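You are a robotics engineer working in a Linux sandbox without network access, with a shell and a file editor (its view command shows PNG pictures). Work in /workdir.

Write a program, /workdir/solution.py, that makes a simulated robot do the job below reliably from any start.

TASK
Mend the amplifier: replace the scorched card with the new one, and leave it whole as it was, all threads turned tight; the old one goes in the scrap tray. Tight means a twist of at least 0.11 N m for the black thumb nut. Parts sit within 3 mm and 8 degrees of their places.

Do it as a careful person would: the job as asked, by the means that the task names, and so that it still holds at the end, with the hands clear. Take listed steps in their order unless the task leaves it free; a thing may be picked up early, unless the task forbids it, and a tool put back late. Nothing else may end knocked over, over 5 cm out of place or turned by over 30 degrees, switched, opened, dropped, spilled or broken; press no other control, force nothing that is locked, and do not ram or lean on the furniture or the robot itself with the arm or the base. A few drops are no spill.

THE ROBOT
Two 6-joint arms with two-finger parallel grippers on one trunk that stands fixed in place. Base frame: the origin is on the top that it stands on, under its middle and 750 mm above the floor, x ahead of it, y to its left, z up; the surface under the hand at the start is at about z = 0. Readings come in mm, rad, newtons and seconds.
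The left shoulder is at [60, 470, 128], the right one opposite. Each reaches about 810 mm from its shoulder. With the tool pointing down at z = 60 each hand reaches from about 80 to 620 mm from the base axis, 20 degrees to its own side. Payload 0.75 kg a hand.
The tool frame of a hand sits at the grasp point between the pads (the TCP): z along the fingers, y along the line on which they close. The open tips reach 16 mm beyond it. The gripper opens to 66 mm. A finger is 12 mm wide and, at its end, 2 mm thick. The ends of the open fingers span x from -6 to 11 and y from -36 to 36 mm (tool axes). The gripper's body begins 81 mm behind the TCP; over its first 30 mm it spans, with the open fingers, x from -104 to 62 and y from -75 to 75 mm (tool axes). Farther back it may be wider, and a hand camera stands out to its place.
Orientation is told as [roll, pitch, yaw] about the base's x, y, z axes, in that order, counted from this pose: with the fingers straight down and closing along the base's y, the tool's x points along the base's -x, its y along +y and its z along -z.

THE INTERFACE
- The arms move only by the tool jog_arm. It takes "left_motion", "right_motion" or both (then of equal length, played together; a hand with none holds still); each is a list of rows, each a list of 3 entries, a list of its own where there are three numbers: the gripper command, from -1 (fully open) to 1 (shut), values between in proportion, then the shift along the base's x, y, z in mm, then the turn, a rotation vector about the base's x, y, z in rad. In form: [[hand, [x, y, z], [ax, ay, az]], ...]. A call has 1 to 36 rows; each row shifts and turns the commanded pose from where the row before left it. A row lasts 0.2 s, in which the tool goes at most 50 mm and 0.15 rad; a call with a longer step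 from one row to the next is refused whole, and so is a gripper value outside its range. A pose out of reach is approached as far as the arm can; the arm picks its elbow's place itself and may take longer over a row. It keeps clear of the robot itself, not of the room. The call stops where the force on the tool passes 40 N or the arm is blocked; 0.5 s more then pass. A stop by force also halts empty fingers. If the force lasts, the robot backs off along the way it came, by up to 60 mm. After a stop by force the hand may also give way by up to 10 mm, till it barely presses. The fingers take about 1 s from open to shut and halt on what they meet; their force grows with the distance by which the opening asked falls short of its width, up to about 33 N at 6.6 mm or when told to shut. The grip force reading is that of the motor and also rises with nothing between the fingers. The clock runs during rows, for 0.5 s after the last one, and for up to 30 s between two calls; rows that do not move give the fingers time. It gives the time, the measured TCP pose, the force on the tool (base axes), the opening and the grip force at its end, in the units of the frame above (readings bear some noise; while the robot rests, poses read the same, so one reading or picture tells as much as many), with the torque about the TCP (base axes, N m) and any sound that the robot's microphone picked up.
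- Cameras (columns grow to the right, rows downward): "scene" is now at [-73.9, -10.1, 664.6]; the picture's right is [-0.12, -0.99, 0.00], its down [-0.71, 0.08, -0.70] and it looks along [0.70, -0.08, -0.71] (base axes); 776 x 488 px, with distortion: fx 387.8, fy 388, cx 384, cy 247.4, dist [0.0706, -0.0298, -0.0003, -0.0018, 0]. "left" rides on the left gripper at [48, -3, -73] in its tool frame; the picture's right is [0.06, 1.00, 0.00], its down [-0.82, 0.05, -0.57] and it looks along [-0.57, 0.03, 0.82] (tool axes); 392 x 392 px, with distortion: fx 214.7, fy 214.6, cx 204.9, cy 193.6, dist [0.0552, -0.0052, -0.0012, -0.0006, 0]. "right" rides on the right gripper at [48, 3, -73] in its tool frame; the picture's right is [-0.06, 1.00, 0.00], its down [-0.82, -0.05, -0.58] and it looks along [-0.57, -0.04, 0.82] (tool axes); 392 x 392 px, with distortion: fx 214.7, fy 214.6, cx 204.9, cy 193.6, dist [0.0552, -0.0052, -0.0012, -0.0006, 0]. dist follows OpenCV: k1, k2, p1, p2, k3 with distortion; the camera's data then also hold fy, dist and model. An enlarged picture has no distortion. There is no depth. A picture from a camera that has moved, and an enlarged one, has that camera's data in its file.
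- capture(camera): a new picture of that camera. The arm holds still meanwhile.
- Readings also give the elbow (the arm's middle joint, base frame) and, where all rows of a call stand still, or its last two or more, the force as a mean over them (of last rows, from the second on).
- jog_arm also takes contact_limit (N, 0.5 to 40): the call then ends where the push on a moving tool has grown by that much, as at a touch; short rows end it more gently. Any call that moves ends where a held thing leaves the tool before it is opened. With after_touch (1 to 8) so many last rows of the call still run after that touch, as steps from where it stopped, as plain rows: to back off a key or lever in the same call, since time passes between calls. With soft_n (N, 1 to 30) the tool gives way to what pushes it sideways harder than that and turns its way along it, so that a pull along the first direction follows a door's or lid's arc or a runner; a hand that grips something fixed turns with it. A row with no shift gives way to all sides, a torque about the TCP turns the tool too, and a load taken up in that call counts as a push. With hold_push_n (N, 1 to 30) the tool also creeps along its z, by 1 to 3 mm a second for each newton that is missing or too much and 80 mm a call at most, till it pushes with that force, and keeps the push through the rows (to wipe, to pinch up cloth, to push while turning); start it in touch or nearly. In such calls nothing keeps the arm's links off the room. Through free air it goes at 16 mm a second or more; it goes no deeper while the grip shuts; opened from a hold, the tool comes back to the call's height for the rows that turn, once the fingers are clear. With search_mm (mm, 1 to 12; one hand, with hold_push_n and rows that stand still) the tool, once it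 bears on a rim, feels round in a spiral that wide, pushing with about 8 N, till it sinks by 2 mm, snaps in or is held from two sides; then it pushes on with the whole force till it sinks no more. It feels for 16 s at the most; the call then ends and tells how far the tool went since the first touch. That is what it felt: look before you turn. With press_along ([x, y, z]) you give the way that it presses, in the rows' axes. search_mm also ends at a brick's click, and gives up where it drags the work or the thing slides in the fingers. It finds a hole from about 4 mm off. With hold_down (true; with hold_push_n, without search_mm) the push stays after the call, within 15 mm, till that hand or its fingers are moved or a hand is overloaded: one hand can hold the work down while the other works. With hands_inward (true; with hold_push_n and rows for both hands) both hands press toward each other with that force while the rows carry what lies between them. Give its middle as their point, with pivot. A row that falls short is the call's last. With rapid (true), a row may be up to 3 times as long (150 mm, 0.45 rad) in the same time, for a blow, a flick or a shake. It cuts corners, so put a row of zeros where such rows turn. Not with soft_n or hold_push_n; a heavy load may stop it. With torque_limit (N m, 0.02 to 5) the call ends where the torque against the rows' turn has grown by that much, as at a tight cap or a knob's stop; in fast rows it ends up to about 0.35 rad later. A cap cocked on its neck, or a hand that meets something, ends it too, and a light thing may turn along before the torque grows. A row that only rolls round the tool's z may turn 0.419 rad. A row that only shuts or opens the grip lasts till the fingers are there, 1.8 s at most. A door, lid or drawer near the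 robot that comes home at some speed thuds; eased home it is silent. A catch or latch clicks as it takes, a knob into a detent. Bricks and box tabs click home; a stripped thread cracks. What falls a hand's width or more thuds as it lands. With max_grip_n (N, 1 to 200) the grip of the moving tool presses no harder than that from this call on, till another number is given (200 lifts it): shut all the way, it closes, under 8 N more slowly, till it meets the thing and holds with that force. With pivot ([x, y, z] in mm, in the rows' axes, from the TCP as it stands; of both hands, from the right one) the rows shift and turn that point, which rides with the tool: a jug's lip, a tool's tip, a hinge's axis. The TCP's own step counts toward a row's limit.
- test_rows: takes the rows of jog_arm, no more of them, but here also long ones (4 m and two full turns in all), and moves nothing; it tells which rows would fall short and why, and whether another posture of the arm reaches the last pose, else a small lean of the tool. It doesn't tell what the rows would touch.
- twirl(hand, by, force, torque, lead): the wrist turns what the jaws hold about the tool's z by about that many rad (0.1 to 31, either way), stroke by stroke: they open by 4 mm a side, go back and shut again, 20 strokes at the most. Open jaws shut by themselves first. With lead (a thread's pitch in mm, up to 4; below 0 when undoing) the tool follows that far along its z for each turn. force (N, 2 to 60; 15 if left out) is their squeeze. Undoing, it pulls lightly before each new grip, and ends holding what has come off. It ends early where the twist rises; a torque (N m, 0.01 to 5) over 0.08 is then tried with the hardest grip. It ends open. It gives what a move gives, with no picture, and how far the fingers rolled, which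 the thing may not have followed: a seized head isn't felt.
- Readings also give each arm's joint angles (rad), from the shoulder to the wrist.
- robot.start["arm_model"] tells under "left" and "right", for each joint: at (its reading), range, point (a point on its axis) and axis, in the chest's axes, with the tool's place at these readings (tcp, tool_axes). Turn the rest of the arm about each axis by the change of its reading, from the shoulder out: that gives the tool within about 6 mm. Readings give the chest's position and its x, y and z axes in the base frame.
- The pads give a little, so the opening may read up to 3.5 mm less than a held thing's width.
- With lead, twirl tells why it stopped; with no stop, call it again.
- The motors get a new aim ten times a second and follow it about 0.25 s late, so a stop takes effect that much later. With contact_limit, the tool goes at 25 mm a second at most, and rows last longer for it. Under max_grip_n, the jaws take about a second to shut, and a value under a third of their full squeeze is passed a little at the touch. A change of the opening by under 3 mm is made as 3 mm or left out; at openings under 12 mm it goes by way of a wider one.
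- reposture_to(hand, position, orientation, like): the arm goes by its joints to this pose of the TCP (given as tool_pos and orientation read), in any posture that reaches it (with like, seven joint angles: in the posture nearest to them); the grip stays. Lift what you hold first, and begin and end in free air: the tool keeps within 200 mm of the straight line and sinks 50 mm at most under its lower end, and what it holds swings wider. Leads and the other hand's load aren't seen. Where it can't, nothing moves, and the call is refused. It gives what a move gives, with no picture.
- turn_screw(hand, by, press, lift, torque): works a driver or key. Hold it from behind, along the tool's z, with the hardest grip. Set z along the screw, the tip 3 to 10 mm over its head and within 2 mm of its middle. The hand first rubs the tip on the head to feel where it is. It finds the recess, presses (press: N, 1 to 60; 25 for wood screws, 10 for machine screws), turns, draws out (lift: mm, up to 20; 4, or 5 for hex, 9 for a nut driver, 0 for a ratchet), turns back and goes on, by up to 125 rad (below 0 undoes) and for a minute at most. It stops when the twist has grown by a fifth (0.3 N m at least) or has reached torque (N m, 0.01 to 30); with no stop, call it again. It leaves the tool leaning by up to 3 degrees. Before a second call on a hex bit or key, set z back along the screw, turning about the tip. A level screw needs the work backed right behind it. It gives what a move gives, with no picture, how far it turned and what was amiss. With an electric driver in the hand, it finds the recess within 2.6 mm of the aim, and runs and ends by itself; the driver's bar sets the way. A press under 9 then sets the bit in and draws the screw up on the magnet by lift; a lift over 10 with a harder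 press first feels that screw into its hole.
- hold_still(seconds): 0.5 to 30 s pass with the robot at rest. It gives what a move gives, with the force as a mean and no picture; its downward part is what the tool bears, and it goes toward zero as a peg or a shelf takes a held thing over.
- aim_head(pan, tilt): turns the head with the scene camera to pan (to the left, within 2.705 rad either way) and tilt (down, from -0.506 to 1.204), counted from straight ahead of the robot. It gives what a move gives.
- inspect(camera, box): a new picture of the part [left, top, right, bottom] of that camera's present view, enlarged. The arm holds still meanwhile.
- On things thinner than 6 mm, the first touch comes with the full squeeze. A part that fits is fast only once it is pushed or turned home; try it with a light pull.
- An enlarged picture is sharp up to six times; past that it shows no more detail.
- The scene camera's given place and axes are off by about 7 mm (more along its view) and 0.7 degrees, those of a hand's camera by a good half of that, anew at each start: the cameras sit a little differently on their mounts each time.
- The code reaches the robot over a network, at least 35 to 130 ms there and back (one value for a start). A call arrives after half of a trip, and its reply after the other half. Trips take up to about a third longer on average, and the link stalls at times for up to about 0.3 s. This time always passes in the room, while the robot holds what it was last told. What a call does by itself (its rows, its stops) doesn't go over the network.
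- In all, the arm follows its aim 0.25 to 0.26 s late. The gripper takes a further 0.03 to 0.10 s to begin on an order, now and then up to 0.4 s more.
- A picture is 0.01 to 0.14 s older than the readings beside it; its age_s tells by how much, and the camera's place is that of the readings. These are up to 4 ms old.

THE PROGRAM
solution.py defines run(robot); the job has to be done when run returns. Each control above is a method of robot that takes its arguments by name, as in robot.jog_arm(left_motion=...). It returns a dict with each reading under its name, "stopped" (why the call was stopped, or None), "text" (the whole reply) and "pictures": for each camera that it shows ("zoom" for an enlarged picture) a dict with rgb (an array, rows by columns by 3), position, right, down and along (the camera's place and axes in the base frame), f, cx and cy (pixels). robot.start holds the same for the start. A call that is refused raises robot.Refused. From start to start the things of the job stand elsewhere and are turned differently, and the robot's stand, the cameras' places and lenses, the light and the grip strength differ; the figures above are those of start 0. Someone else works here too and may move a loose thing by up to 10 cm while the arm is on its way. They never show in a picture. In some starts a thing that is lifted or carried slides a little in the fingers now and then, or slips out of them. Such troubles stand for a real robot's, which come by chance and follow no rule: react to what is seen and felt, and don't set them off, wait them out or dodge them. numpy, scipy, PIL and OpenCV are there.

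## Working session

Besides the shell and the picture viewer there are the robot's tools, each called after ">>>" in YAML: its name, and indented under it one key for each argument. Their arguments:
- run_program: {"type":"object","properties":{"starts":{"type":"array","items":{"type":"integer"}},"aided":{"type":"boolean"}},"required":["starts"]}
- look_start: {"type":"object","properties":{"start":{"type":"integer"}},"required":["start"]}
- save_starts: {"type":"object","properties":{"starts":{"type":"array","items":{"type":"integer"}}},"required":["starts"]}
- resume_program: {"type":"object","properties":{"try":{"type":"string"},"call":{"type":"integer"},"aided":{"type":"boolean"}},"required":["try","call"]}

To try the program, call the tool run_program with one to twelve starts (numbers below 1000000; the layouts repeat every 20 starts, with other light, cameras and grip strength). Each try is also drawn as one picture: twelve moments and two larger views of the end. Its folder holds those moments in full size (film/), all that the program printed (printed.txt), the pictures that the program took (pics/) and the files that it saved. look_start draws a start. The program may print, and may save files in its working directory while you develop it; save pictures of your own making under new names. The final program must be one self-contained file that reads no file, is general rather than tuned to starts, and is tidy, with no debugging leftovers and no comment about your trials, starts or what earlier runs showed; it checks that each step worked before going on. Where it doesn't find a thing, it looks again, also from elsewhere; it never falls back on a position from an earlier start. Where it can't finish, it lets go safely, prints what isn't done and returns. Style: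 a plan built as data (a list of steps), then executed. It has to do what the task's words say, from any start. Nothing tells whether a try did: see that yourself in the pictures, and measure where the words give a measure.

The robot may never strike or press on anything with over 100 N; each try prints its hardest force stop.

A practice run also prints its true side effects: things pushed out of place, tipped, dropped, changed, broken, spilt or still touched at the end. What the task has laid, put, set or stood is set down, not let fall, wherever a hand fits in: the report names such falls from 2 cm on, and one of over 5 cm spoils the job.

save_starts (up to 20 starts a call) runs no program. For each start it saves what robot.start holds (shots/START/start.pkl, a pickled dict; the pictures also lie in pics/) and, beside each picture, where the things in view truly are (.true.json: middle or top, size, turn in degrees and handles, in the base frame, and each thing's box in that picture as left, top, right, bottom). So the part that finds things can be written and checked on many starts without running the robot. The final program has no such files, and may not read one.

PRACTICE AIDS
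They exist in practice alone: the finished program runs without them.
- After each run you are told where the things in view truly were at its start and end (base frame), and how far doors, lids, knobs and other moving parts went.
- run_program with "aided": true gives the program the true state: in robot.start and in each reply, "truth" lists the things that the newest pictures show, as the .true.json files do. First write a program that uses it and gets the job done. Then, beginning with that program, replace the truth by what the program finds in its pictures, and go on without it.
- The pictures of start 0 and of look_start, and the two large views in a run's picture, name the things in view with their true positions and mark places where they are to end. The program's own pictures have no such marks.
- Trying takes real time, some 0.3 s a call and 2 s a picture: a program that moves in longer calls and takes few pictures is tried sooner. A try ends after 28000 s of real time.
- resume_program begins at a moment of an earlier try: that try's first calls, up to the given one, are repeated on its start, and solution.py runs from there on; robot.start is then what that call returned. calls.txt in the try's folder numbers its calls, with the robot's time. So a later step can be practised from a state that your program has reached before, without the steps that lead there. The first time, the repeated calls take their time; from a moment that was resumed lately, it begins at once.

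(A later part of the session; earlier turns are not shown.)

View /workdir/tmp/a.png

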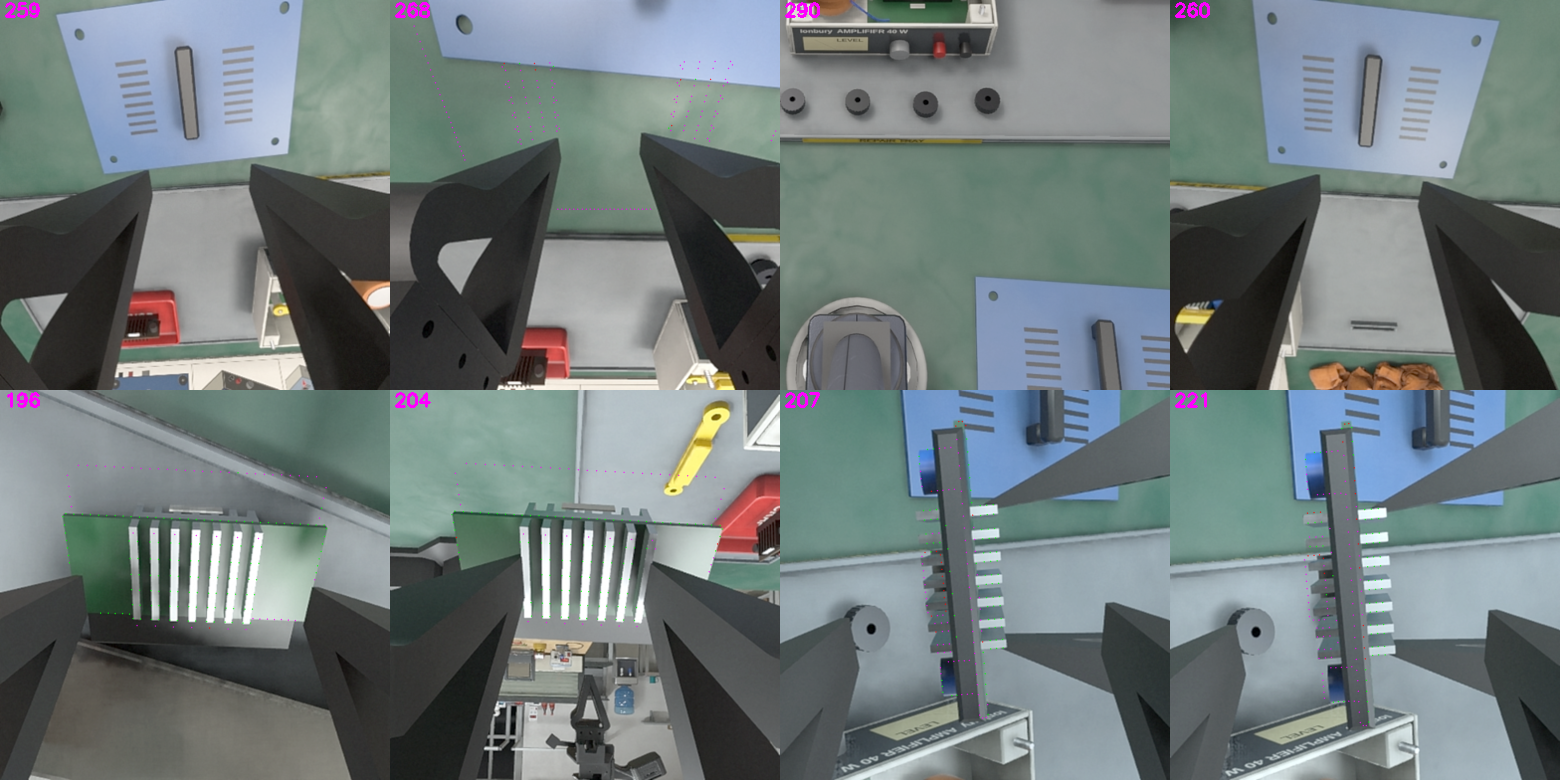

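```bash
cd /workdir; ls; wc -l src/*; cat src/00_head* src/10_geometry* src/20_vision*
```

```text
dev
pics
runs
shots
solution.py
src
start0
tmp
   11 src/00_head.py
   83 src/10_geometry.py
  252 src/20_vision.py
  117 src/30_shapes.py
   64 src/35_finding.py
  330 src/40_arm.py
   63 src/50_parts.py
  485 src/60_job.py
   52 src/70_plan.py
 1457 total
"""Replaces the scorched card of the bench amplifier. Units are mm, rad, N and N m."""

import itertools
from dataclasses import dataclass
from functools import cached_property
from typing import NamedTuple

import cv2
import numpy as np
from scipy.spatial.transform import Rotation

# ------------------------------------------------------------------ geometry

inv = np.linalg.inv
X, Y, Z = np.eye(3)
FINGERS_DOWN = np.diag([-1.0, 1.0, -1.0])


def turn(vector):
    """Rotation matrix of a rotation vector."""
    return cv2.Rodrigues(np.asarray(vector, float))[0]


def turn_of(matrix):
    """Rotation vector of a rotation matrix or pose."""
    return Rotation.from_matrix(matrix[:3, :3]).as_rotvec()


def frame(position=(0, 0, 0), axes=None):
    pose = np.eye(4)
    pose[:3, 3] = position
    if axes is not None:
        pose[:3, :3] = axes
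    return pose


def flat(x, y, z, yaw=0.0):
    return frame((x, y, z), turn(Z * yaw))


def shifted(pose, shift):
    return frame(pose[:3, 3] + shift, pose[:3, :3])


def at_height(pose, z):
    return shifted(pose, Z * (z - pose[2, 3]))


def spin(vector):
    return frame(axes=turn(vector))


def carry(pose, points):
    return np.asarray(points, float) @ pose[:3, :3].T + pose[:3, 3]


def yaw_of(pose):
    return np.arctan2(pose[1, 0] - pose[0, 1], pose[0, 0] + pose[1, 1])


def lean_of(pose):
    return np.arccos(np.clip(pose[2, 2], -1, 1))


def wrap(angle, period=2 * np.pi):
    return (angle + period / 2) % period - period / 2


def norm(vector):
    return np.linalg.norm(vector, axis=-1)


def pointing_down(position, yaw=0.0, pitch=0.0):
    """Tool pose with the fingers down, turned by yaw and leant about their closing line."""
    return frame(position, turn(Z * yaw) @ turn(Y * pitch) @ FINGERS_DOWN)


def heading(tool):
    """The yaw of pointing_down() that is nearest to a tool pose."""
    return yaw_of(tool[:3, :3] @ FINGERS_DOWN)


def nudged(pose, twist, pivot=(0, 0, 0)):
    """The pose shifted and turned in its own axes, about a point of its own."""
    axes = turn(twist[3:])
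    return pose @ frame(twist[:3] + pivot - axes @ pivot, axes)


def difference(pose, other, pivot=(0, 0, 0)):
    """The twist by which nudged() makes the other pose of this one."""
    step = inv(pose) @ other
    return np.r_[carry(step, pivot) - pivot, turn_of(step)]


# -------------------------------------------------------------------- vision

TONES = {"light": (1 / 3, 1 / 3, 1 / 3), "dark": (-1 / 3, -1 / 3, -1 / 3), "blue": (-1, 0, 1),
         "yellow": (0.5, 0.5, -1), "green": (-1, 1.3, -0.6), "red": (1, -1.5, 0.5)}


def sample(image, pixels):
    pixels = pixels.astype(np.float32)
    return cv2.remap(image, pixels[..., 0], pixels[..., 1], cv2.INTER_LINEAR,
                     borderMode=cv2.BORDER_REPLICATE)


class View:
    """A picture with its lens, and the parts of it that the fingers hide."""

    def __init__(self, picture):
        self.rgb = picture["rgb"].astype(np.float32)
        self.focal = np.array([picture["f"], picture.get("fy", picture["f"])])
        self.centre = np.array([picture["cx"], picture["cy"]])
        self.dist = np.array(picture.get("dist", np.zeros(5)), float)
        axes = np.stack([picture["right"], picture["down"], picture["along"]], 1)
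        self.pose = frame(picture["position"], Rotation.from_matrix(axes).as_matrix())
        self.hidden = np.ones(self.rgb.shape[:2], np.float32)
        self.hidden[3:-3, 3:-3] = 0
        self.solids = []
        self.layers = {}

    def project(self, points):
        """Pixels of points that are given in the camera's frame."""
        depth = np.maximum(points[..., 2], 1.0)
        x, y = points[..., 0] / depth, points[..., 1] / depth
        k1, k2, p1, p2, k3 = self.dist
        r = np.minimum(x * x + y * y, 1.9)
        gain = 1 + r * (k1 + r * (k2 + r * k3))
        bent = np.stack([x * gain + 2 * p1 * x * y + p2 * (r + 2 * x * x),
                         y * gain + p1 * (r + 2 * y * y) + 2 * p2 * x * y], -1)
        return np.clip(bent * self.focal + self.centre, -9000, 9000)

    def box_around(self, point, radius):
        """The part of the picture that shows a ball, given in the camera's frame."""
        size = np.array(self.rgb.shape[1::-1])
        half = np.clip(radius * self.focal[0] / max(point[2], 1), 35, size.min() / 2)
        middle = np.clip(self.project(point), half, size - half)
        return [*(middle - half), *(middle + half)]

    def hide(self, outline, margin):
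        """Masks a polygon that is given in the camera's frame."""
        pixels = np.round(self.project(outline)).astype(np.int32)
        cv2.fillPoly(self.hidden, [pixels], 1)
        cv2.polylines(self.hidden, [pixels], True, 1, 2 * margin + 1)

    def tone(self, name, blur):
        if (name, blur) not in self.layers:
            mixed = self.rgb @ np.float32(TONES[name])
            self.layers[name, blur] = cv2.GaussianBlur(mixed, (0, 0), blur)
        return self.layers[name, blur]

    def slopes(self, name, blur):
        """Gradient of a tone, relative to the brightness around it."""
        if (name, blur, "slopes") not in self.layers:
            scale = (1 - self.hidden) * blur / 8 / (self.tone("light", 2 * blur) + 30)
            self.layers[name, blur, "slopes"] = np.dstack(
                [cv2.Sobel(self.tone(name, blur), cv2.CV_32F, *way) * scale
                 for way in ((1, 0), (0, 1))])
        return self.layers[name, blur, "slopes"]


class Shape:
    """The edges that a thing shows and the boxes with which it hides others."""

    def __init__(self):
        self.rows, self.boxes = [], []

    def line(self, a, b, side, tone, facing=(0, 0, 0), step=3.0, trim=0.8):
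        """An edge from a to b; the tone is stronger toward side; seen only from facing."""
        a, b = np.array(a, float), np.array(b, float)
        length = norm(b - a)
        count = max(1, round(length / step))
        for s in np.linspace(trim, length - trim, count) if count > 1 else [length / 2]:
            self.rows.append(([*(a + (b - a) * s / length), *((b - a) / length), *side, *facing],
                              tone))
        return self

    def outline(self, corners, top, tone, sign=1, bottom=None, **spacing):
        """A level anticlockwise polygon; with a bottom, the silhouette of that prism."""
        for a, b in zip(corners, np.roll(corners, -1, 0)):
            out = np.array([b[1] - a[1], a[0] - b[0], 0]) / norm(np.subtract(b, a))
            if bottom is None:
                self.line((*a, top), (*b, top), -sign * out, tone, Z, **spacing)
            else:
                self.line((*a, top), (*b, top), -sign * out, tone, -out, **spacing)
                self.line((*a, bottom), (*b, bottom), -sign * out, tone, out, **spacing)
        return self

    def solid(self, low, high):
        self.boxes.append((np.array(low, float), np.array(high, float)))
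        return self

    def plus(self, other, pose=np.eye(4)):
        """A new shape: this one and another at a pose that keeps the axes parallel."""
        both = Shape()
        both.rows = self.rows + [
            ([*carry(pose, row[:3]), *(np.reshape(row[3:], (3, 3)) @ pose[:3, :3].T).ravel()], tone)
            for row, tone in other.rows]
        ends = [carry(pose, box) for box in other.boxes]
        both.boxes = self.boxes + [(e.min(0), e.max(0)) for e in ends]
        return both

    @cached_property
    def arrays(self):
        table = np.array([row for row, _ in self.rows])
        return (*np.split(table, 4, 1), np.array([tone for _, tone in self.rows]))


def oblong(x, y, half_x, half_y):
    return [(x - half_x, y - half_y), (x + half_x, y - half_y),
            (x + half_x, y + half_y), (x - half_x, y + half_y)]


def circle(x, y, radius, count=24):
    angles = np.arange(count) * 2 * np.pi / count
    return np.c_[x + radius * np.cos(angles), y + radius * np.sin(angles)] * 1.0


def blocked(eye, points, boxes):
    """Which points a box hides from the eye."""
    ray = eye - points
    ray = np.where(abs(ray) < 1e-6, 1e-6, ray)
    hit = np.zeros(len(points), bool)
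    for low, high in boxes:
        a, b = (low - points) / ray, (high - points) / ray
        enter = np.maximum(np.minimum(a, b).max(1), 0)
        leave = np.minimum(np.maximum(a, b).min(1), 1)
        hit |= (leave - enter) * norm(ray) > 0.7
    return hit


def seen_edges(view, shape, pose):
    """Edge points that face the camera, with their tones, pixels and normals in the picture."""
    points, along, side, facing, tones = shape.arrays
    eye = inv(pose)[:3, 3]
    keep = (np.sum((eye - points) * facing, 1) >= 0) & (carry(pose, points)[:, 2] > 25)
    keep[keep] = ~blocked(eye, points[keep], shape.boxes)
    for place, boxes in view.solids:
        theirs = inv(place)
        keep[keep] = ~blocked(theirs[:3, 3], carry(theirs @ pose, points[keep]), boxes)
    points, along, side, tones = points[keep], along[keep], side[keep], tones[keep]
    pixels, ahead, beside = (view.project(carry(pose, points + 0.3 * d)) for d in (0, along, side))
    normals = (ahead - pixels)[:, ::-1] * [-1, 1]
    normals /= norm(normals)[:, None] + 1e-9
    normals *= np.sign(np.sum((beside - pixels) * normals, 1))[:, None]
    return points, tones, pixels, normals


def find_edges(view, shape, pose, reach):
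    """For each visible edge point, the best matching edge in the picture within reach."""
    points, tones, pixels, normals = seen_edges(view, shape, pose)
    if len(points):
        clear = sample(view.hidden, pixels[:, None])[:, 0] < 0.01
        points, tones, pixels, normals = points[clear], tones[clear], pixels[clear], normals[clear]
    if not len(points):
        return points, pixels, normals, np.zeros(0)
    steps = np.arange(-reach - 1, reach + 1.01, 0.5)
    probes = pixels[:, None] + steps[:, None] * normals[:, None]
    profile = np.zeros(probes.shape[:2])
    for tone in set(tones):
        profile[tones == tone] = sample(view.tone(tone, 0.8), probes[tones == tone])
    level = sample(view.tone("light", 3.0), pixels[:, None]) + 30
    rise = (profile[:, 4:] - profile[:, :-4]) / level * (sample(view.hidden, probes[:, 2:-2]) < 0.5)
    steps = steps[2:-2]
    peak = (rise[:, 1:-1] >= rise[:, :-2]) & (rise[:, 1:-1] >= rise[:, 2:])
    merit = np.sqrt(np.maximum(rise[:, 1:-1], 0)) * peak * np.exp(-(steps[1:-1] / reach) ** 2)
    at, row = merit.argmax(1) + 1, np.arange(len(points))
    a, b, c = rise[row, at - 1], rise[row, at], rise[row, at + 1]
    offset = steps[at] + 0.25 * np.clip((a - c) / np.minimum(a - 2 * b + c, -1e-6), -2, 2)
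    trust = np.clip((b - 0.03) / 0.06, 0, 1) * (merit.max(1) > 0)
    return points, pixels + offset[:, None] * normals, normals, trust


class Fit(NamedTuple):
    pose: np.ndarray      # of the shape, in the camera's frame
    matched: float        # edge points that lie on an edge of the picture
    share: float          # their share of the visible ones

    @property
    def score(self):
        return self.matched * self.share


def refine(views, shape, start, expected, doubt, pivot, reaches=(6, 4, 3, 2.5)):
    """Robust least squares on the edges; doubt bounds the twist from the expected pose."""
    pose, stiffness = start, np.diag(1 / np.square(doubt))
    for reach in reaches:
        found = [(view, *find_edges(view, shape, pose, reach * np.sqrt(view.focal[0] / 215)))
                 for view in views]
        for _ in range(3):
            matrix, vector = stiffness.copy(), -stiffness @ difference(expected, pose, pivot)
            matched = visible = 0
            for view, points, targets, normals, trust in found:
                local = carry(pose, points)
                pixels = view.project(local)
                miss = np.sum((targets - pixels) * normals, 1)
                slope = np.stack([np.sum((view.project(local + 0.01 * axis) - pixels) * normals, 1)
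                                  for axis in pose[:3, :3].T], 1) * 100
                rows = np.c_[slope, np.cross(points - pivot, slope)]
                grain = np.sqrt(view.focal[0] / 215)
                weight = trust / (1 + (miss / (0.3 * reach * grain)) ** 2) ** 2
                matrix += rows.T @ (rows * weight[:, None]) / (0.7 * grain) ** 2
                vector += rows.T @ (weight * miss) / (0.7 * grain) ** 2
                matched, visible = matched + weight.sum(), visible + len(points)
            pose = nudged(pose, np.linalg.solve(matrix, vector), pivot)
    return Fit(pose, matched, matched / max(visible, 1))


def search(view, shape, expected, spans, pivot, count=4):
    """The few best poses on a grid of shifts and turns about z around the expected one."""
    pixel = norm(carry(expected, pivot)) / view.focal[0]
    blur = float(np.clip(np.round(max(spans[:2]) / pixel / 14), 1.5, 6))
    size = np.median(norm(shape.arrays[0][:, :2] - pivot[:2])) + 1
    step = 1.3 * blur * pixel
    xs, ys, zs, yaws = (np.linspace(-span, span, 2 * round(span / pitch) + 1) * (span >= pitch / 2)
                        for span, pitch in zip(spans, (step, step, 2.5 * step, step / size)))
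    shifts = np.stack(np.meshgrid(xs, ys, zs), -1).reshape(-1, 3)
    scores = np.zeros((len(yaws), len(shifts)))
    for score, yaw in zip(scores, yaws):
        pose = nudged(expected, np.array([0, 0, 0, 0, 0, yaw]), pivot)
        points, tones, pixels, normals = seen_edges(view, shape, pose)
        near = np.flatnonzero(norm(pixels - view.rgb.shape[1::-1] / np.float32(2))
                              < view.rgb.shape[1] * 0.75 + max(spans[:2]) / pixel)
        near = near[::len(near) // 250 + 1]
        for tone in set(tones[near]):
            k = near[tones[near] == tone]
            probes = view.project(carry(pose, points[k])[:, None] + shifts @ expected[:3, :3].T)
            rise = np.sum(sample(view.slopes(tone, blur), probes) * normals[k, None], -1)
            score += np.clip(rise, -0.03, 0.06).sum(0)
    best = []
    for _ in range(count):
        i, j = np.unravel_index(scores.argmax(), scores.shape)
        best.append(nudged(expected, np.r_[shifts[j], 0, 0, yaws[i]], pivot))
        scores[np.hypot(norm(shifts - shifts[j]), (yaws[:, None] - yaws[i]) * size) < 3 * step] = -99
    return best


def locate(views, shape, expected, doubt, pivot=(0, 0, 0), count=3):
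    """The pose of a shape in the camera's frame, sought within twice the doubt."""
    pivot, doubt = np.array(pivot, float), np.array(doubt, float)
    starts = search(views[0], shape, expected, 2 * doubt[[0, 1, 2, 5]], pivot, count)
    fits = [refine(views, shape, start, expected, doubt, pivot) for start in starts]
    return max(fits, key=lambda fit: fit.score
               - np.sum((difference(expected, fit.pose, pivot) / doubt) ** 2) / 2)
```

```bash
cd /workdir; cat src/30_shapes* src/35_finding* src/50_parts*
```

```text
# -------------------------------------------------------- what things look like

STUDS = np.array([(-51, 81), (51, 81), (-51, -81), (51, -81)], float)


def finger_corners(gap, side):
    """Corners of a finger's silhouette in the tool frame, from its inner root to its outer."""
    y = side * (gap / 2 + 0.3)
    low, high = np.array([-2.6, y, 16]), np.array([7.7, y, 16])
    back = high + [0, side * 1.2, 0]
    return low + [-15.5, side * 3.9, -70], low, high, back, back + [8.9, side * 15.6, -40]


def finger_shape(gap):
    shape = Shape()
    for side in (-1, 1):
        root, low, high, back, ridge = finger_corners(gap, side)
        shape.line(low, high, -side * Y, "light", step=0.8)
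        shape.line(back, back + 0.6 * (ridge - back), X, "light", step=1.2)
        shape.line(low, low + 0.35 * (root - low), -side * Y, "light", step=1.2)
    return shape


def nut_shape():
    """Origin in the middle of its foot."""
    shape = Shape().outline(circle(0, 0, 11.1, 36), 14, "light", -1, bottom=5)
    shape.outline(circle(0, 0, 2.95, 12), 14, "light", -1)
    for x, y in ((7.5, 7.5), (10, 4), (4, 10)):
        shape.solid((-x, -y, 5), (x, y, 14))
    return shape


def lid_shape():
    """Origin in the middle of its underside."""
    shape = Shape().outline(oblong(0, 0, 65, 95), 3, "blue", bottom=0, trim=2)
    for x, y in itertools.product(range(-28, 29, 8), (-45, 45)):
        shape.outline(oblong(x, y, 1.5, 13), 3.1, "light", -1, step=7, trim=1.5)
    return shape.solid((-36, -8, 3), (36, 8, 26))


def case_shape():
    """The open amplifier. Origin on the table, under its middle."""
    shape = Shape().outline(oblong(0, 0, 65, 95), 63, "light", trim=3, step=4)
    shape.outline(oblong(0, 0, 62.1, 92.1), 63, "light", -1, trim=3, step=4)
    shape.outline(oblong(0, -28, 37.5, 50), 12.4, "green", trim=2)
    shape.outline(oblong(-11.95, -28, 2.75, 7.2), 12.4, "light", step=1.5)
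    shape.outline(circle(0, 58, 18.25, 36), 43.7, "blue").solid((-16, 40, 5), (16, 76, 43))
    for x, y in STUDS:
        out_x, out_y = np.sign(x), np.sign(y)
        shape.line((x - 10 * out_x, y - 8, 62.4), (x - 10 * out_x, y + 8, 62.4), out_x * X, "light")
        shape.line((x - 8, y - 10 * out_y, 62.4), (x + 8, y - 10 * out_y, 62.4), out_y * Y, "light")
        shape.solid((x - 9.5, y - 9.5, 5), (x + 9.5, y + 9.5, 62))
    for y in (-74, 18):
        shape.outline(circle(0, y, 5.65, 16), 51, "light").solid((-4, y - 4, 5), (4, y + 4, 50))
    return shape


def bar_shape():
    """Origin in the middle of its underside; it is long in y."""
    shape = Shape().solid((-6, -24, 0), (6, 24, 11.5)).solid((-6, -42, 0), (6, 42, 3.5))
    for side in (-1, 1):
        x, out = side * 6.4, side * X
        shape.line((x, -24, 11.2), (x, 24, 11.2), -out, "yellow", -out, 2)
        shape.line((x, -38, 0.5), (x, 38, 0.5), -out, "yellow", out, 2)
        shape.line((x, -39, 3.5), (x, -26, 3.5), -out, "yellow", -out, 2)
        shape.line((x, 26, 3.5), (x, 39, 3.5), -out, "yellow", -out, 2)
        shape.outline(circle(0, side * 46, 8), 4, "yellow", bottom=0)
        shape.outline(circle(0, side * 46, 3, 12), 4, "yellow", -1)
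    return shape


def card_back_shape():
    """Origin under the middle of its plug; x points to its back, y along it, z up."""
    shape = Shape().solid((2.5, -14, 13.3), (8.4, 14, 37.7))
    shape.line((2.5, -33, 11), (2.5, 33, 11), Z, "green", X, 2)
    shape.line((3, -28.5, 0), (3, 28.5, 0), -Z, "light", X + 0.7 * Z, 2)
    for side in (-1, 1):
        shape.line((2.5, side * 17, 38), (2.5, side * 33, 38), -Z, "green", X, 2)
        shape.line((2.5, side * 33, 11), (2.5, side * 33, 38), -side * Y, "green", X, 2)
        shape.line((3, side * 30.5, 1.5), (3, side * 30.5, 10), side * Y, "light", X, 2)
    for y in range(-15, 16, 5):
        for side, end in ((-1, 13), (1, 38)):
            shape.line((9, y + side, 13), (9, y + side, 38), -side * Y, "light", X, 4, 2)
            shape.line((9, y - 0.5, end), (9, y + 0.5, end), -side * Z, "light", X)
    return shape


def card_body():
    return Shape().solid((1, -33, 0), (3, 33, 37.7)).solid((-9, -16, 13), (9, 16, 37.7))


def card_top_shape():
    """The new card, upright and seen from above."""
    shape = card_body().outline(oblong(-7, 0, 2.1, 7.1), 38.3, "light", step=1.5)
    shape.line((0.95, -33, 38), (0.95, 33, 38), X, "green", Z, 2.5)
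    shape.line((3, -33, 38), (3, 33, 38), -X, "green", Z, 2.5)
    for side in (-1, 1):
        shape.line((1.4, side * 33, 38), (2.6, side * 33, 38), -side * Y, "green", Z, 0.5, 0.2)
        shape.line((-8.3, side * 21, 28.5), (-8.3, side * 29, 28.5), X, "blue", Z, 1.5)
        for y in (-25.1, 25.1):
            rim = y + side * 4.5
            shape.line((-7, rim, 27.5), (0, rim, 27.5), -side * Y, "blue", Z, 1.5)
        for y in range(-15, 16, 5):
            for x in (4, -8.5) if abs(y) >= 10 else (4,):
                shape.line((x, y + side, 38), (x + 4.5, y + side, 38), -side * Y, "light", Z, 1.5)
    for y in range(-15, 15, 5):
        shape.line((-3.1, y + 2, 38), (-3.1, y + 3, 38), X, "light", Z)
    return shape


LYING = frame((25.5, 0, 9), np.c_[Z, Y, -X])   # the card on its face, its heat sink over the origin
NUT, LID, CASE, BAR = nut_shape(), lid_shape(), case_shape(), bar_shape()
CARD_BODY, CARD_TOP = card_body(), card_top_shape()
LYING_CARD = Shape().plus(card_back_shape(), LYING)
SCRAP_TRAY = Shape().outline(oblong(0, 0, 50, 65), 22, "red", trim=8)


# ------------------------------------------------------------------- finding

class Look(NamedTuple):
    """How a thing that stands level is found: first as a blob, then by its edges."""
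    shape: Shape
    tone: str             # of the blob, or "striped"
    blob: tuple           # its middle, in the shape's frame
    size: float           # its radius
    play: float           # how far off that middle the blob may seem to be
    swing: float          # the turn either way that covers all the ways the thing can stand
    least: float          # edge points that have to match
    tilt: float = 0.03    # by how much a fit may tilt it


def grid(pose, half_x, half_y, cell):
    """Points that cover an oblong in the xy plane of a pose."""
    xs, ys = np.meshgrid(np.arange(-half_x, half_x, cell), np.arange(-half_y, half_y, cell))
    return carry(pose, np.dstack([xs, ys, 0 * xs]))


def blobs(view, look, centre, radius, count):
    """The few places within radius of a point, at its height, that are most like the blob."""
    cell = look.size / 10
    points = grid(frame(centre), radius + 3 * look.size, radius + 3 * look.size, cell)
    pixels = view.project(carry(inv(view.pose), points))
    shown = sample(view.hidden, pixels) < 0.5

    def smooth(image, sigma):
        return (cv2.GaussianBlur(image * shown, (0, 0), sigma)
                / (cv2.GaussianBlur(shown.astype(np.float32), (0, 0), sigma) + 1e-3))

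    plan = sample(view.tone("light" if look.tone == "striped" else look.tone, 0.5), pixels)
    if look.tone == "striped":
        plan = abs(smooth(plan, 0.6) - smooth(plan, 1.5))
    level = smooth(sample(view.tone("light", 0.5), pixels), 18) + 30
    merit = (smooth(plan, 6) - smooth(plan, 18)) / level
    peaks = (merit >= cv2.dilate(merit, np.ones((21, 21)))) & (merit > 0.004) & shown
    peaks &= norm(points - centre) < radius
    return points[peaks][np.argsort(-merit[peaks])[:count]]


def is_good(fit, look):
    return fit.share > 0.5 and fit.matched > look.least


def recognise(view, look, near, radius, count=3, up=2.5):
    """Poses of the thing within radius of a pose at which it might stand, the likeliest first."""
    blob, doubt, fits = np.array(look.blob, float), (5, 5, up, look.tilt, look.tilt, 0.1), []
    for place in blobs(view, look, carry(near, blob), radius, count):
        expected = inv(view.pose) @ shifted(near, place - carry(near, blob))
        starts = search(view, look.shape, expected, (look.play, look.play, 0, look.swing), blob, 3)
        fits.append(max((refine([view], look.shape, start, start, doubt, blob) for start in starts),
                        key=lambda fit: fit.score))
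    fits.sort(key=lambda fit: -fit.score)
    return [view.pose @ fit.pose for fit in fits if is_good(fit, look)]


def is_plain(view, pose, half_x, half_y):
    """Whether nothing lies on an oblong patch of the table."""
    pixels = view.project(carry(inv(view.pose), grid(pose, half_x, half_y, 2)))
    slope = norm(sample(view.slopes("light", 1.2), pixels))
    return sample(view.hidden, pixels).max() < 0.5 and np.percentile(slope, 98) < 0.045


# --------------------------------------------------------------------- parts

@dataclass(eq=False)
class Part:
    """A thing of the job: how it is seen, held and seated, and where it is now."""
    name: str
    look: Look
    grips: list                   # tool poses in its own frame, the best first
    width: float = 0              # the fingers' gap on it
    opening: float = 0            # the gap with which they go round it
    turns: tuple = (0,)           # turns about its z that make no difference to it
    seat: np.ndarray = None       # its pose in the amplifier's frame
    lead: float = 0               # how far above its seat it first touches
    spots: tuple = ()             # places to put it aside at, from the amplifier, for a left hand
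    room: tuple = ()              # half the size of the free patch that it needs there
    side: str = None              # the hand that deals with it
    seated: bool = False
    place: np.ndarray = None      # where that hand last knew it to stand loose, as read
    held: np.ndarray = None       # its pose in the tool's frame

    @property
    def period(self):
        """The least turn about its z that makes no difference to it."""
        return self.turns[1] if self.turns[1:] else 2 * np.pi


def pinch(height, yaw=0.0, pitch=0.0, depth=0.0):
    """A grip whose pads, at a depth beyond the TCP, have their middle over the origin."""
    return pointing_down((0, 0, height), yaw, pitch) @ frame((-2.5, 0, -depth))


def make_parts():
    socket, half_turn = frame((0, -28, 12)), (0, np.pi)
    upright = dict(grips=[pinch(40, -np.pi / 2, 0.3)], width=17, opening=44, seat=socket, lead=8,
                   side="right")
    parts = [
        Part(name, Look(NUT, "dark", (0, 0, 10), 11, 8, 0, 14, 0.004),
             [pointing_down((1, 0, 19))], 20.7, 36, (0, np.pi / 2, -np.pi / 2),
             frame((*stud, 66)), 8, [(-116, y, 5) for y in range(30, 400, 60)], (13, 24), seated=True)
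        for name, stud in zip(NUTS, STUDS)]
    parts += [
        Part("lid", Look(LID, "blue", (0, 0, 3), 80, 50, np.pi / 2, 60), [pinch(25)], 13.5, 36,
             half_turn, frame((0, 0, 63)), 11,
             [(-240, 170, 0), (-240, 110, 0), (-70, 230, 5), (-70, 310, 5)], (70, 100), seated=True),
        Part("bar", Look(BAR, "yellow", (0, 0, 8), 14, 30, np.pi / 2, 40, 0.01),
             [pinch(19, -np.pi / 2, 0.3)], 11.7, 36, half_turn, frame((0, -28, 51)), 9,
             [(x, y, 5) for y in (190, 310) for x in (-60, -110)], (22, 58), "right", True),
        Part("scorched card", Look(CARD_BODY, "dark", (0, 0, 20), 20, 20, np.pi, 40), **upright,
             seated=True),
        Part("new card", Look(CARD_TOP, "green", (0, 0, 38), 20, 10, np.pi, 40, 0.04), **upright),
        Part("lying card", Look(LYING_CARD, "striped", (0, 0, 17), 11, 10, np.pi, 50, 0.06),
             [pinch(16, yaw, pitch, 12) for pitch in (0, 0.3, -0.3) for yaw in half_turn], 30.7, 52,
             spots=[(x, y, 5) for y in (200, 290) for x in (-60, 0)], room=(45, 45), side="left"),
        Part("transformer", None, [pointing_down((0, 0, 0), np.pi / 2, 0.6) @ frame((2.6, 0, -16))],
             seat=frame((0, 51, 43.7)), side="left"),
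        Part("scrap tray", Look(SCRAP_TRAY, "red", (0, 0, 12), 50, 25, 0.6, 30),
             upright["grips"], turns=half_turn, side="right")]
    return {part.name: part for part in parts}


NUTS = ("front left nut", "rear left nut", "front right nut", "rear right nut")
```

```bash
cd /workdir; cat src/40_arm*
```

```text
# ---------------------------------------------------------------------- arms

JOINTS = [0, 1, 3, 4, 5, 6]
WEIGHT = np.array([[0, -15.3, -9.4, 2, 0.6, 0], [0, -5.2, 0, 0, 0, 0]]) * 1e-3
FRICTION = np.array([[4.7, 10.9, 6.5, 2.7, 3, 4.7], [0, 2.7, 0, 0, 0, 0]]) * 1e-3
JITTER = np.array([1.3, 2, 2.2, 1.8, 2.2, 2]) * 1e-3  # by which a joint that moves lands off
STIFFNESS = np.array([240, 190, 190, 50, 45, 30]) * 1e3   # of each joint, in N mm a rad
WRIST_END = 2.925                                     # the last joint's reach either way
FINE = (0.5, 0.5, 0.8, 0.012, 0.012, 0.012)
FAIR = (0.9, 0.9, 1.1, 0.018, 0.018, 0.025)
ROUGH = (1.5, 1.5, 1.5, 0.025, 0.025, 0.025)


class Trouble(Exception):
    """A step has not worked as it should."""


class Link:
    """The robot, its newest readings and the sounds that it has heard."""

    def __init__(self, robot):
        self.robot, self.readings, self.heard = robot, robot.start, ""

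    def call(self, control, **arguments):
        reply = getattr(self.robot, control)(**arguments)
        if "time_s" in reply:
            self.readings = reply
            self.heard += str(reply.get("heard") or "")
        return reply

    def view(self, camera, box=None):
        if box is None:
            return View(self.call("capture", camera=camera)["pictures"][camera])
        box = [int(round(edge)) for edge in box]
        return View(self.call("inspect", camera=camera, box=box)["pictures"]["zoom"])


class Chain:
    """Kinematics of one arm. The last joint counts as a roll about the tool's z."""

    def __init__(self, model, chest):
        axes = Rotation.from_matrix(np.array(model["tool_axes"]).T).as_matrix()
        self.tool = frame(np.array(model["tcp"]) + chest, axes)
        self.signs = np.r_[np.ones(5), np.sign(np.dot(model["axis"][6], axes[:, 2]))]
        self.zero = np.array(model["at"])[JOINTS] * self.signs
        self.points = np.array(model["point"])[JOINTS] + chest
        self.axes = np.array(model["axis"])[JOINTS] * self.signs[:, None]
        self.axes /= norm(self.axes)[:, None]
        self.limits = np.array(model["range"])[JOINTS]

    def forward(self, joints):
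        """The tool's pose and its Jacobian."""
        pose, axes, points = np.eye(4), [], []
        for axis, point, angle in zip(self.axes, self.points, joints - self.zero):
            axes.append(pose[:3, :3] @ axis)
            points.append(carry(pose, point))
            step = turn(axis * angle)
            pose = pose @ frame(point - step @ point, step)
        pose = pose @ self.tool
        return pose, np.vstack([np.cross(axes, pose[:3, 3] - np.array(points)).T, np.array(axes).T])

    def inverse(self, goal, joints):
        """The joint angles, near the given ones, that bring the tool to the goal."""
        joints, lever = np.array(joints, float), np.array([1, 1, 1, 200, 200, 200])
        for _ in range(40):
            pose, jacobian = self.forward(joints)
            miss = np.r_[goal[:3, 3] - pose[:3, 3], turn_of(goal @ inv(pose))] * lever
            if norm(miss) < 0.01:
                break
            jacobian = jacobian * lever[:, None]
            step = np.linalg.solve(jacobian.T @ jacobian + 20 * np.eye(6), jacobian.T @ miss)
            joints += step / max(1, abs(step).max() / 0.4)
        return joints

    def posture(self, goal):
        """The joint angles for a goal, with the elbow up and the wrist not flipped."""
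        joints = self.zero.copy()
        for _ in range(2):
            joints[5] += yaw_of(inv(self.forward(joints)[0]) @ goal)
            joints = self.inverse(goal, joints)
        joints[5] = wrap(joints[5])
        return joints

    def slack(self, goal):
        """How far, in rad, the goal keeps the arm from stretched out and the wrist from its ends."""
        joints = self.posture(goal)
        if norm(self.forward(joints)[0][:3, 3] - goal[:3, 3]) > 0.5:
            return -1.0, -1.0
        return min(joints[2] - 0.55, 2.1 - joints[4]), WRIST_END - abs(joints[5])


class Arm:
    """One arm. Poses are true ones: the readings, corrected by what its camera has shown."""

    def __init__(self, link, side):
        self.link, self.side, self.sign = link, side, 1 if side == "left" else -1
        start = link.robot.start
        self.chain = Chain(start["arm_model"][side], np.array(start["chest position"]))
        self.home = pointing_down((230, self.sign * 450, 190))
        self.lens = View(start["pictures"][side])
        self.mount = inv(self.reading) @ self.lens.pose
        self.twist, self.shift = np.eye(3), np.zeros(3)
        self.command, self.grip, self.busy = self.reading, -1.0, False
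        self.weight, self.friction = WEIGHT.copy(), FRICTION.copy()

    def read(self, name):
        return np.array(self.link.readings[f"{self.side}_{name}"])

    @property
    def reading(self):
        axes = Rotation.from_euler("xyz", self.read("orientation")).as_matrix() @ FINGERS_DOWN
        return frame(self.read("tool_pos"), axes)

    @property
    def pose(self):
        return self.as_true(self.reading)

    @property
    def joints(self):
        return self.chain.inverse(self.reading, self.read("joint angles")[JOINTS] * self.chain.signs)

    @property
    def gap(self):
        return float(self.read("finger_gap"))

    def as_true(self, reading):
        return frame(reading[:3, 3] + self.shift, self.twist @ reading[:3, :3])

    def as_read(self, pose):
        return frame(pose[:3, 3] - self.shift, self.twist.T @ pose[:3, :3])

    def correct(self, pose):
        """Takes note of where the tool truly is."""
        self.twist = pose[:3, :3] @ self.reading[:3, :3].T
        self.shift = pose[:3, 3] - self.reading[:3, 3]

    def lag(self, joints):
        """By how much the arm's weight, and by how much friction, holds each joint back."""
        radius = norm(self.chain.forward(joints)[0][:2, 3] - self.chain.points[0, :2])
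        terms = np.array([1, (radius - 400) / 100])
        return terms @ self.weight, np.maximum(terms @ self.friction, 0.001)

    def order(self, joints, way=0):
        """The command that holds the joints there, or brings them there moving that way."""
        sag, band = self.lag(joints)
        return self.chain.forward(joints + sag + way * band)[0]

    def learn(self, before, way):
        """Adapts the lag to how the joints have followed a move through free air."""
        joints = self.joints
        sag, band = self.lag(joints)
        strain = self.chain.inverse(self.command, joints) - joints - sag
        moved = way * (joints - before) > 0.0015
        way = np.where(moved, way, np.sign(strain))
        excess = np.clip(strain - way * band, -0.008, 0.008) * (moved | (abs(strain) > band))
        self.weight[0] += 0.35 * excess
        self.friction[0] += 0.25 * excess * way

    def rows(self, *commands):
        """Rows that lead through the commands, none longer than a row may be."""
        rows = []
        for command in commands:
            shift, swing = command[:3, 3] - self.command[:3, 3], turn_of(command @ inv(self.command))
            parts = int(max(norm(shift) / 48, norm(swing) / 0.147)) + 1
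            rows += [[self.grip, (shift / parts).tolist(), (swing / parts).tolist()]] * parts
            self.command = command
        return rows

    def gripping(self, gap):
        """The row that opens or shuts the fingers."""
        self.grip = float(np.clip(1 - gap / 33, -1, 1))
        return self.rows(self.command)

    def turning_wrist(self, angle):
        """The rows that bring the last joint to an angle, with the others at ease."""
        return self.easing() + self.rolling(angle - self.joints[5])

    def rolling(self, angle, rate=0.418):
        """The rows that turn the last joint alone."""
        count = int(abs(angle) / rate) + 1
        self.command = self.command @ spin(Z * angle)
        return [[self.grip, [0, 0, 0], (self.command[:3, 2] * angle / count).tolist()]] * count

    def send(self, rows, **options):
        for first in range(0, len(rows), 36):
            reply = self.link.call("jog_arm", **{f"{self.side}_motion": rows[first:first + 36]},
                                   **options)
            if reply["stopped"]:
                self.command = self.order(self.joints)
                return reply["stopped"]
        return None

    def glide(self, rows):
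        """Sends rows that nothing should stop."""
        stopped = self.send(rows)
        if stopped:
            raise Trouble(stopped)

    def reposture(self, pose):
        """Goes to a pose through free air, and so learns the command anew."""
        joints = self.chain.posture(self.as_read(pose))
        command = self.order(joints)
        angles = Rotation.from_matrix(command[:3, :3] @ FINGERS_DOWN).as_euler("xyz")
        self.link.call("reposture_to", hand=self.side, position=command[:3, 3].tolist(),
                       orientation=angles.tolist(),
                       like=np.insert(joints * self.chain.signs, 2, 0).tolist())
        self.command = command

    def slack(self, goal):
        return self.chain.slack(self.as_read(goal))

    def reachable(self, goal):
        """The goal, leant toward the shoulder and drawn nearer to it as far as need be."""
        out = (goal[:3, 3] - self.chain.points[0]) * [1, 1, 0]
        out /= norm(out)
        for step in range(40):
            pose = frame(goal[:3, 3] - out * 10 * max(step - 8, 0),
                         turn(np.cross(out, Z) * 0.05 * min(step, 8)) @ goal[:3, :3])
            if self.slack(pose)[0] >= 0:
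                return pose
        raise Trouble("a place is out of reach")

    def line(self, joints, goal, pace):
        """Rows for a straight line with each joint's friction allowed for, and how it ends."""
        start, end = self.chain.forward(joints)[0], self.as_read(goal)
        shift, swing = end[:3, 3] - start[:3, 3], turn_of(end @ inv(start))
        count = int(max(norm(shift) / pace, norm(swing) / 0.12)) + 1
        rows = []
        for part in np.arange(1, count + 1) / count:
            ahead = self.chain.inverse(frame(start[:3, 3] + shift * part,
                                             turn(swing * part) @ start[:3, :3]), joints)
            way = np.sign(ahead - joints) * (abs(ahead - joints) * count > 0.003)
            rows += self.rows(self.order(ahead, way))
            joints = ahead
        return rows, joints, way

    def move(self, goal, pace=25.0, free=True):
        """A straight line at about pace mm a row."""
        before = self.joints
        rows, _, way = self.line(before, goal, pace)
        self.glide(rows + self.rows(self.command))
        if free:
            self.learn(before, way)

    def push(self, goal, force):
        """Strains the joints so that the tool, held up at the goal, pushes with a force."""
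        joints = self.chain.inverse(self.as_read(goal), self.joints)
        jacobian, force = self.chain.forward(joints)[1], self.twist.T @ force
        way = np.linalg.solve(jacobian, np.r_[force / norm(force), 0, 0, 0])
        command = self.order(joints + jacobian[:3].T @ force / STIFFNESS,
                             np.sign(way) * (abs(way) > 3e-4))
        self.glide(self.rows(command, command))

    def rub(self, force):
        """Pushes down with a force while the wrist wiggles the tool in a widening spiral."""
        self.push(self.pose, -Z * force)
        joints = self.chain.inverse(self.command, self.joints)
        spiral = [(0.008 + 0.001 * k) * np.array([0, 0, 0, np.cos(k), np.sin(k), np.sin(1.6 * k)])
                  for k in range(19)]
        self.glide(self.rows(*[self.chain.forward(joints + wiggle)[0] for wiggle in spiral],
                             self.command))

    def travel(self, goal, height):
        """Up to a height, across with the wrist turned the way that is open, and down."""
        joints, rows = self.joints, []
        if self.pose[2, 3] < height - 3:
            rows, joints, _ = self.line(joints, self.reachable(at_height(self.pose, height)), 30)
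        above = self.reachable(at_height(goal, max(height, goal[2, 3])))
        angle = self.chain.posture(self.as_read(above))[5] - joints[5]
        if abs(angle) > 1.0:
            rows += self.rolling(angle)
            joints = joints + np.eye(6)[5] * angle
        across, joints, way = self.line(joints, above, 42)
        rows, before = rows + across, self.joints
        if goal[2, 3] < height - 3:
            rows += self.rows(self.command)
            before, (down, _, way) = joints, self.line(joints, goal, 22)
            rows += down
        self.glide(rows + self.rows(self.command))
        self.learn(before, way)

    def settle(self, goal, tolerance=FINE, tries=8):
        """Nudges as few joints as will do until the tool is within tolerance of the goal."""
        end, scale = self.as_read(goal), 1 / np.array(tolerance)
        for attempt in range(tries + 1):
            reading, joints = self.reading, self.joints
            miss = scale * np.r_[end[:3, 3] - reading[:3, 3], turn_of(end @ inv(reading))]
            if miss @ miss < 2 or attempt == tries:
                return miss @ miss
            jacobian, choices = self.chain.forward(joints)[1] * scale[:, None], []
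            for used in list(itertools.product((0, 1), repeat=6))[1:]:
                columns = jacobian * used
                step = np.linalg.lstsq(columns, miss, rcond=None)[0] * used
                choices.append((np.sum((miss - columns @ step) ** 2)
                                + np.sum((columns * JITTER) ** 2) / 2, step))
            step = min(choices, key=lambda choice: choice[0])[1]
            self.glide(self.rows(*[self.order(joints + step, np.sign(step))] * 2))
            self.learn(joints, np.sign(step))

    def easing(self):
        """The row that takes the strain off the joints."""
        return self.rows(self.order(self.joints))

    def jaws(self, gap):
        """Opens or shuts the fingers with the joints at ease."""
        self.send(self.easing() + self.gripping(gap))

    def view(self, point=None, radius=None):
        """A picture of the hand's camera, whole or round a point, with the fingers masked."""
        eye = self.pose @ self.mount
        box = None if point is None else self.lens.box_around(carry(inv(eye), point), radius)
        view = self.link.view(self.side, box)
        view.pose = eye
        for side in (-1, 1):
            corners = finger_corners(self.gap, side)
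            outline = [*corners, corners[-1] + side * 90 * Y, corners[0] + side * 90 * Y]
            view.hide(carry(inv(self.mount), outline), round(view.focal[0] / 90))
        return view

    def calibrate(self):
        """Finds the camera's place on the hand from where it sees the fingertips."""
        self.jaws(30)
        view = self.link.view(self.side, (130, 105, 280, 255))
        fit = locate([view], finger_shape(self.gap), inv(self.mount),
                     (4.5, 4.5, 4.5, 0.003, 0.003, 0.003), (0, 0, 10))
        if fit.share < 0.6:
            raise Trouble("the fingertips don't stand out in the picture")
        self.mount = inv(fit.pose)
```

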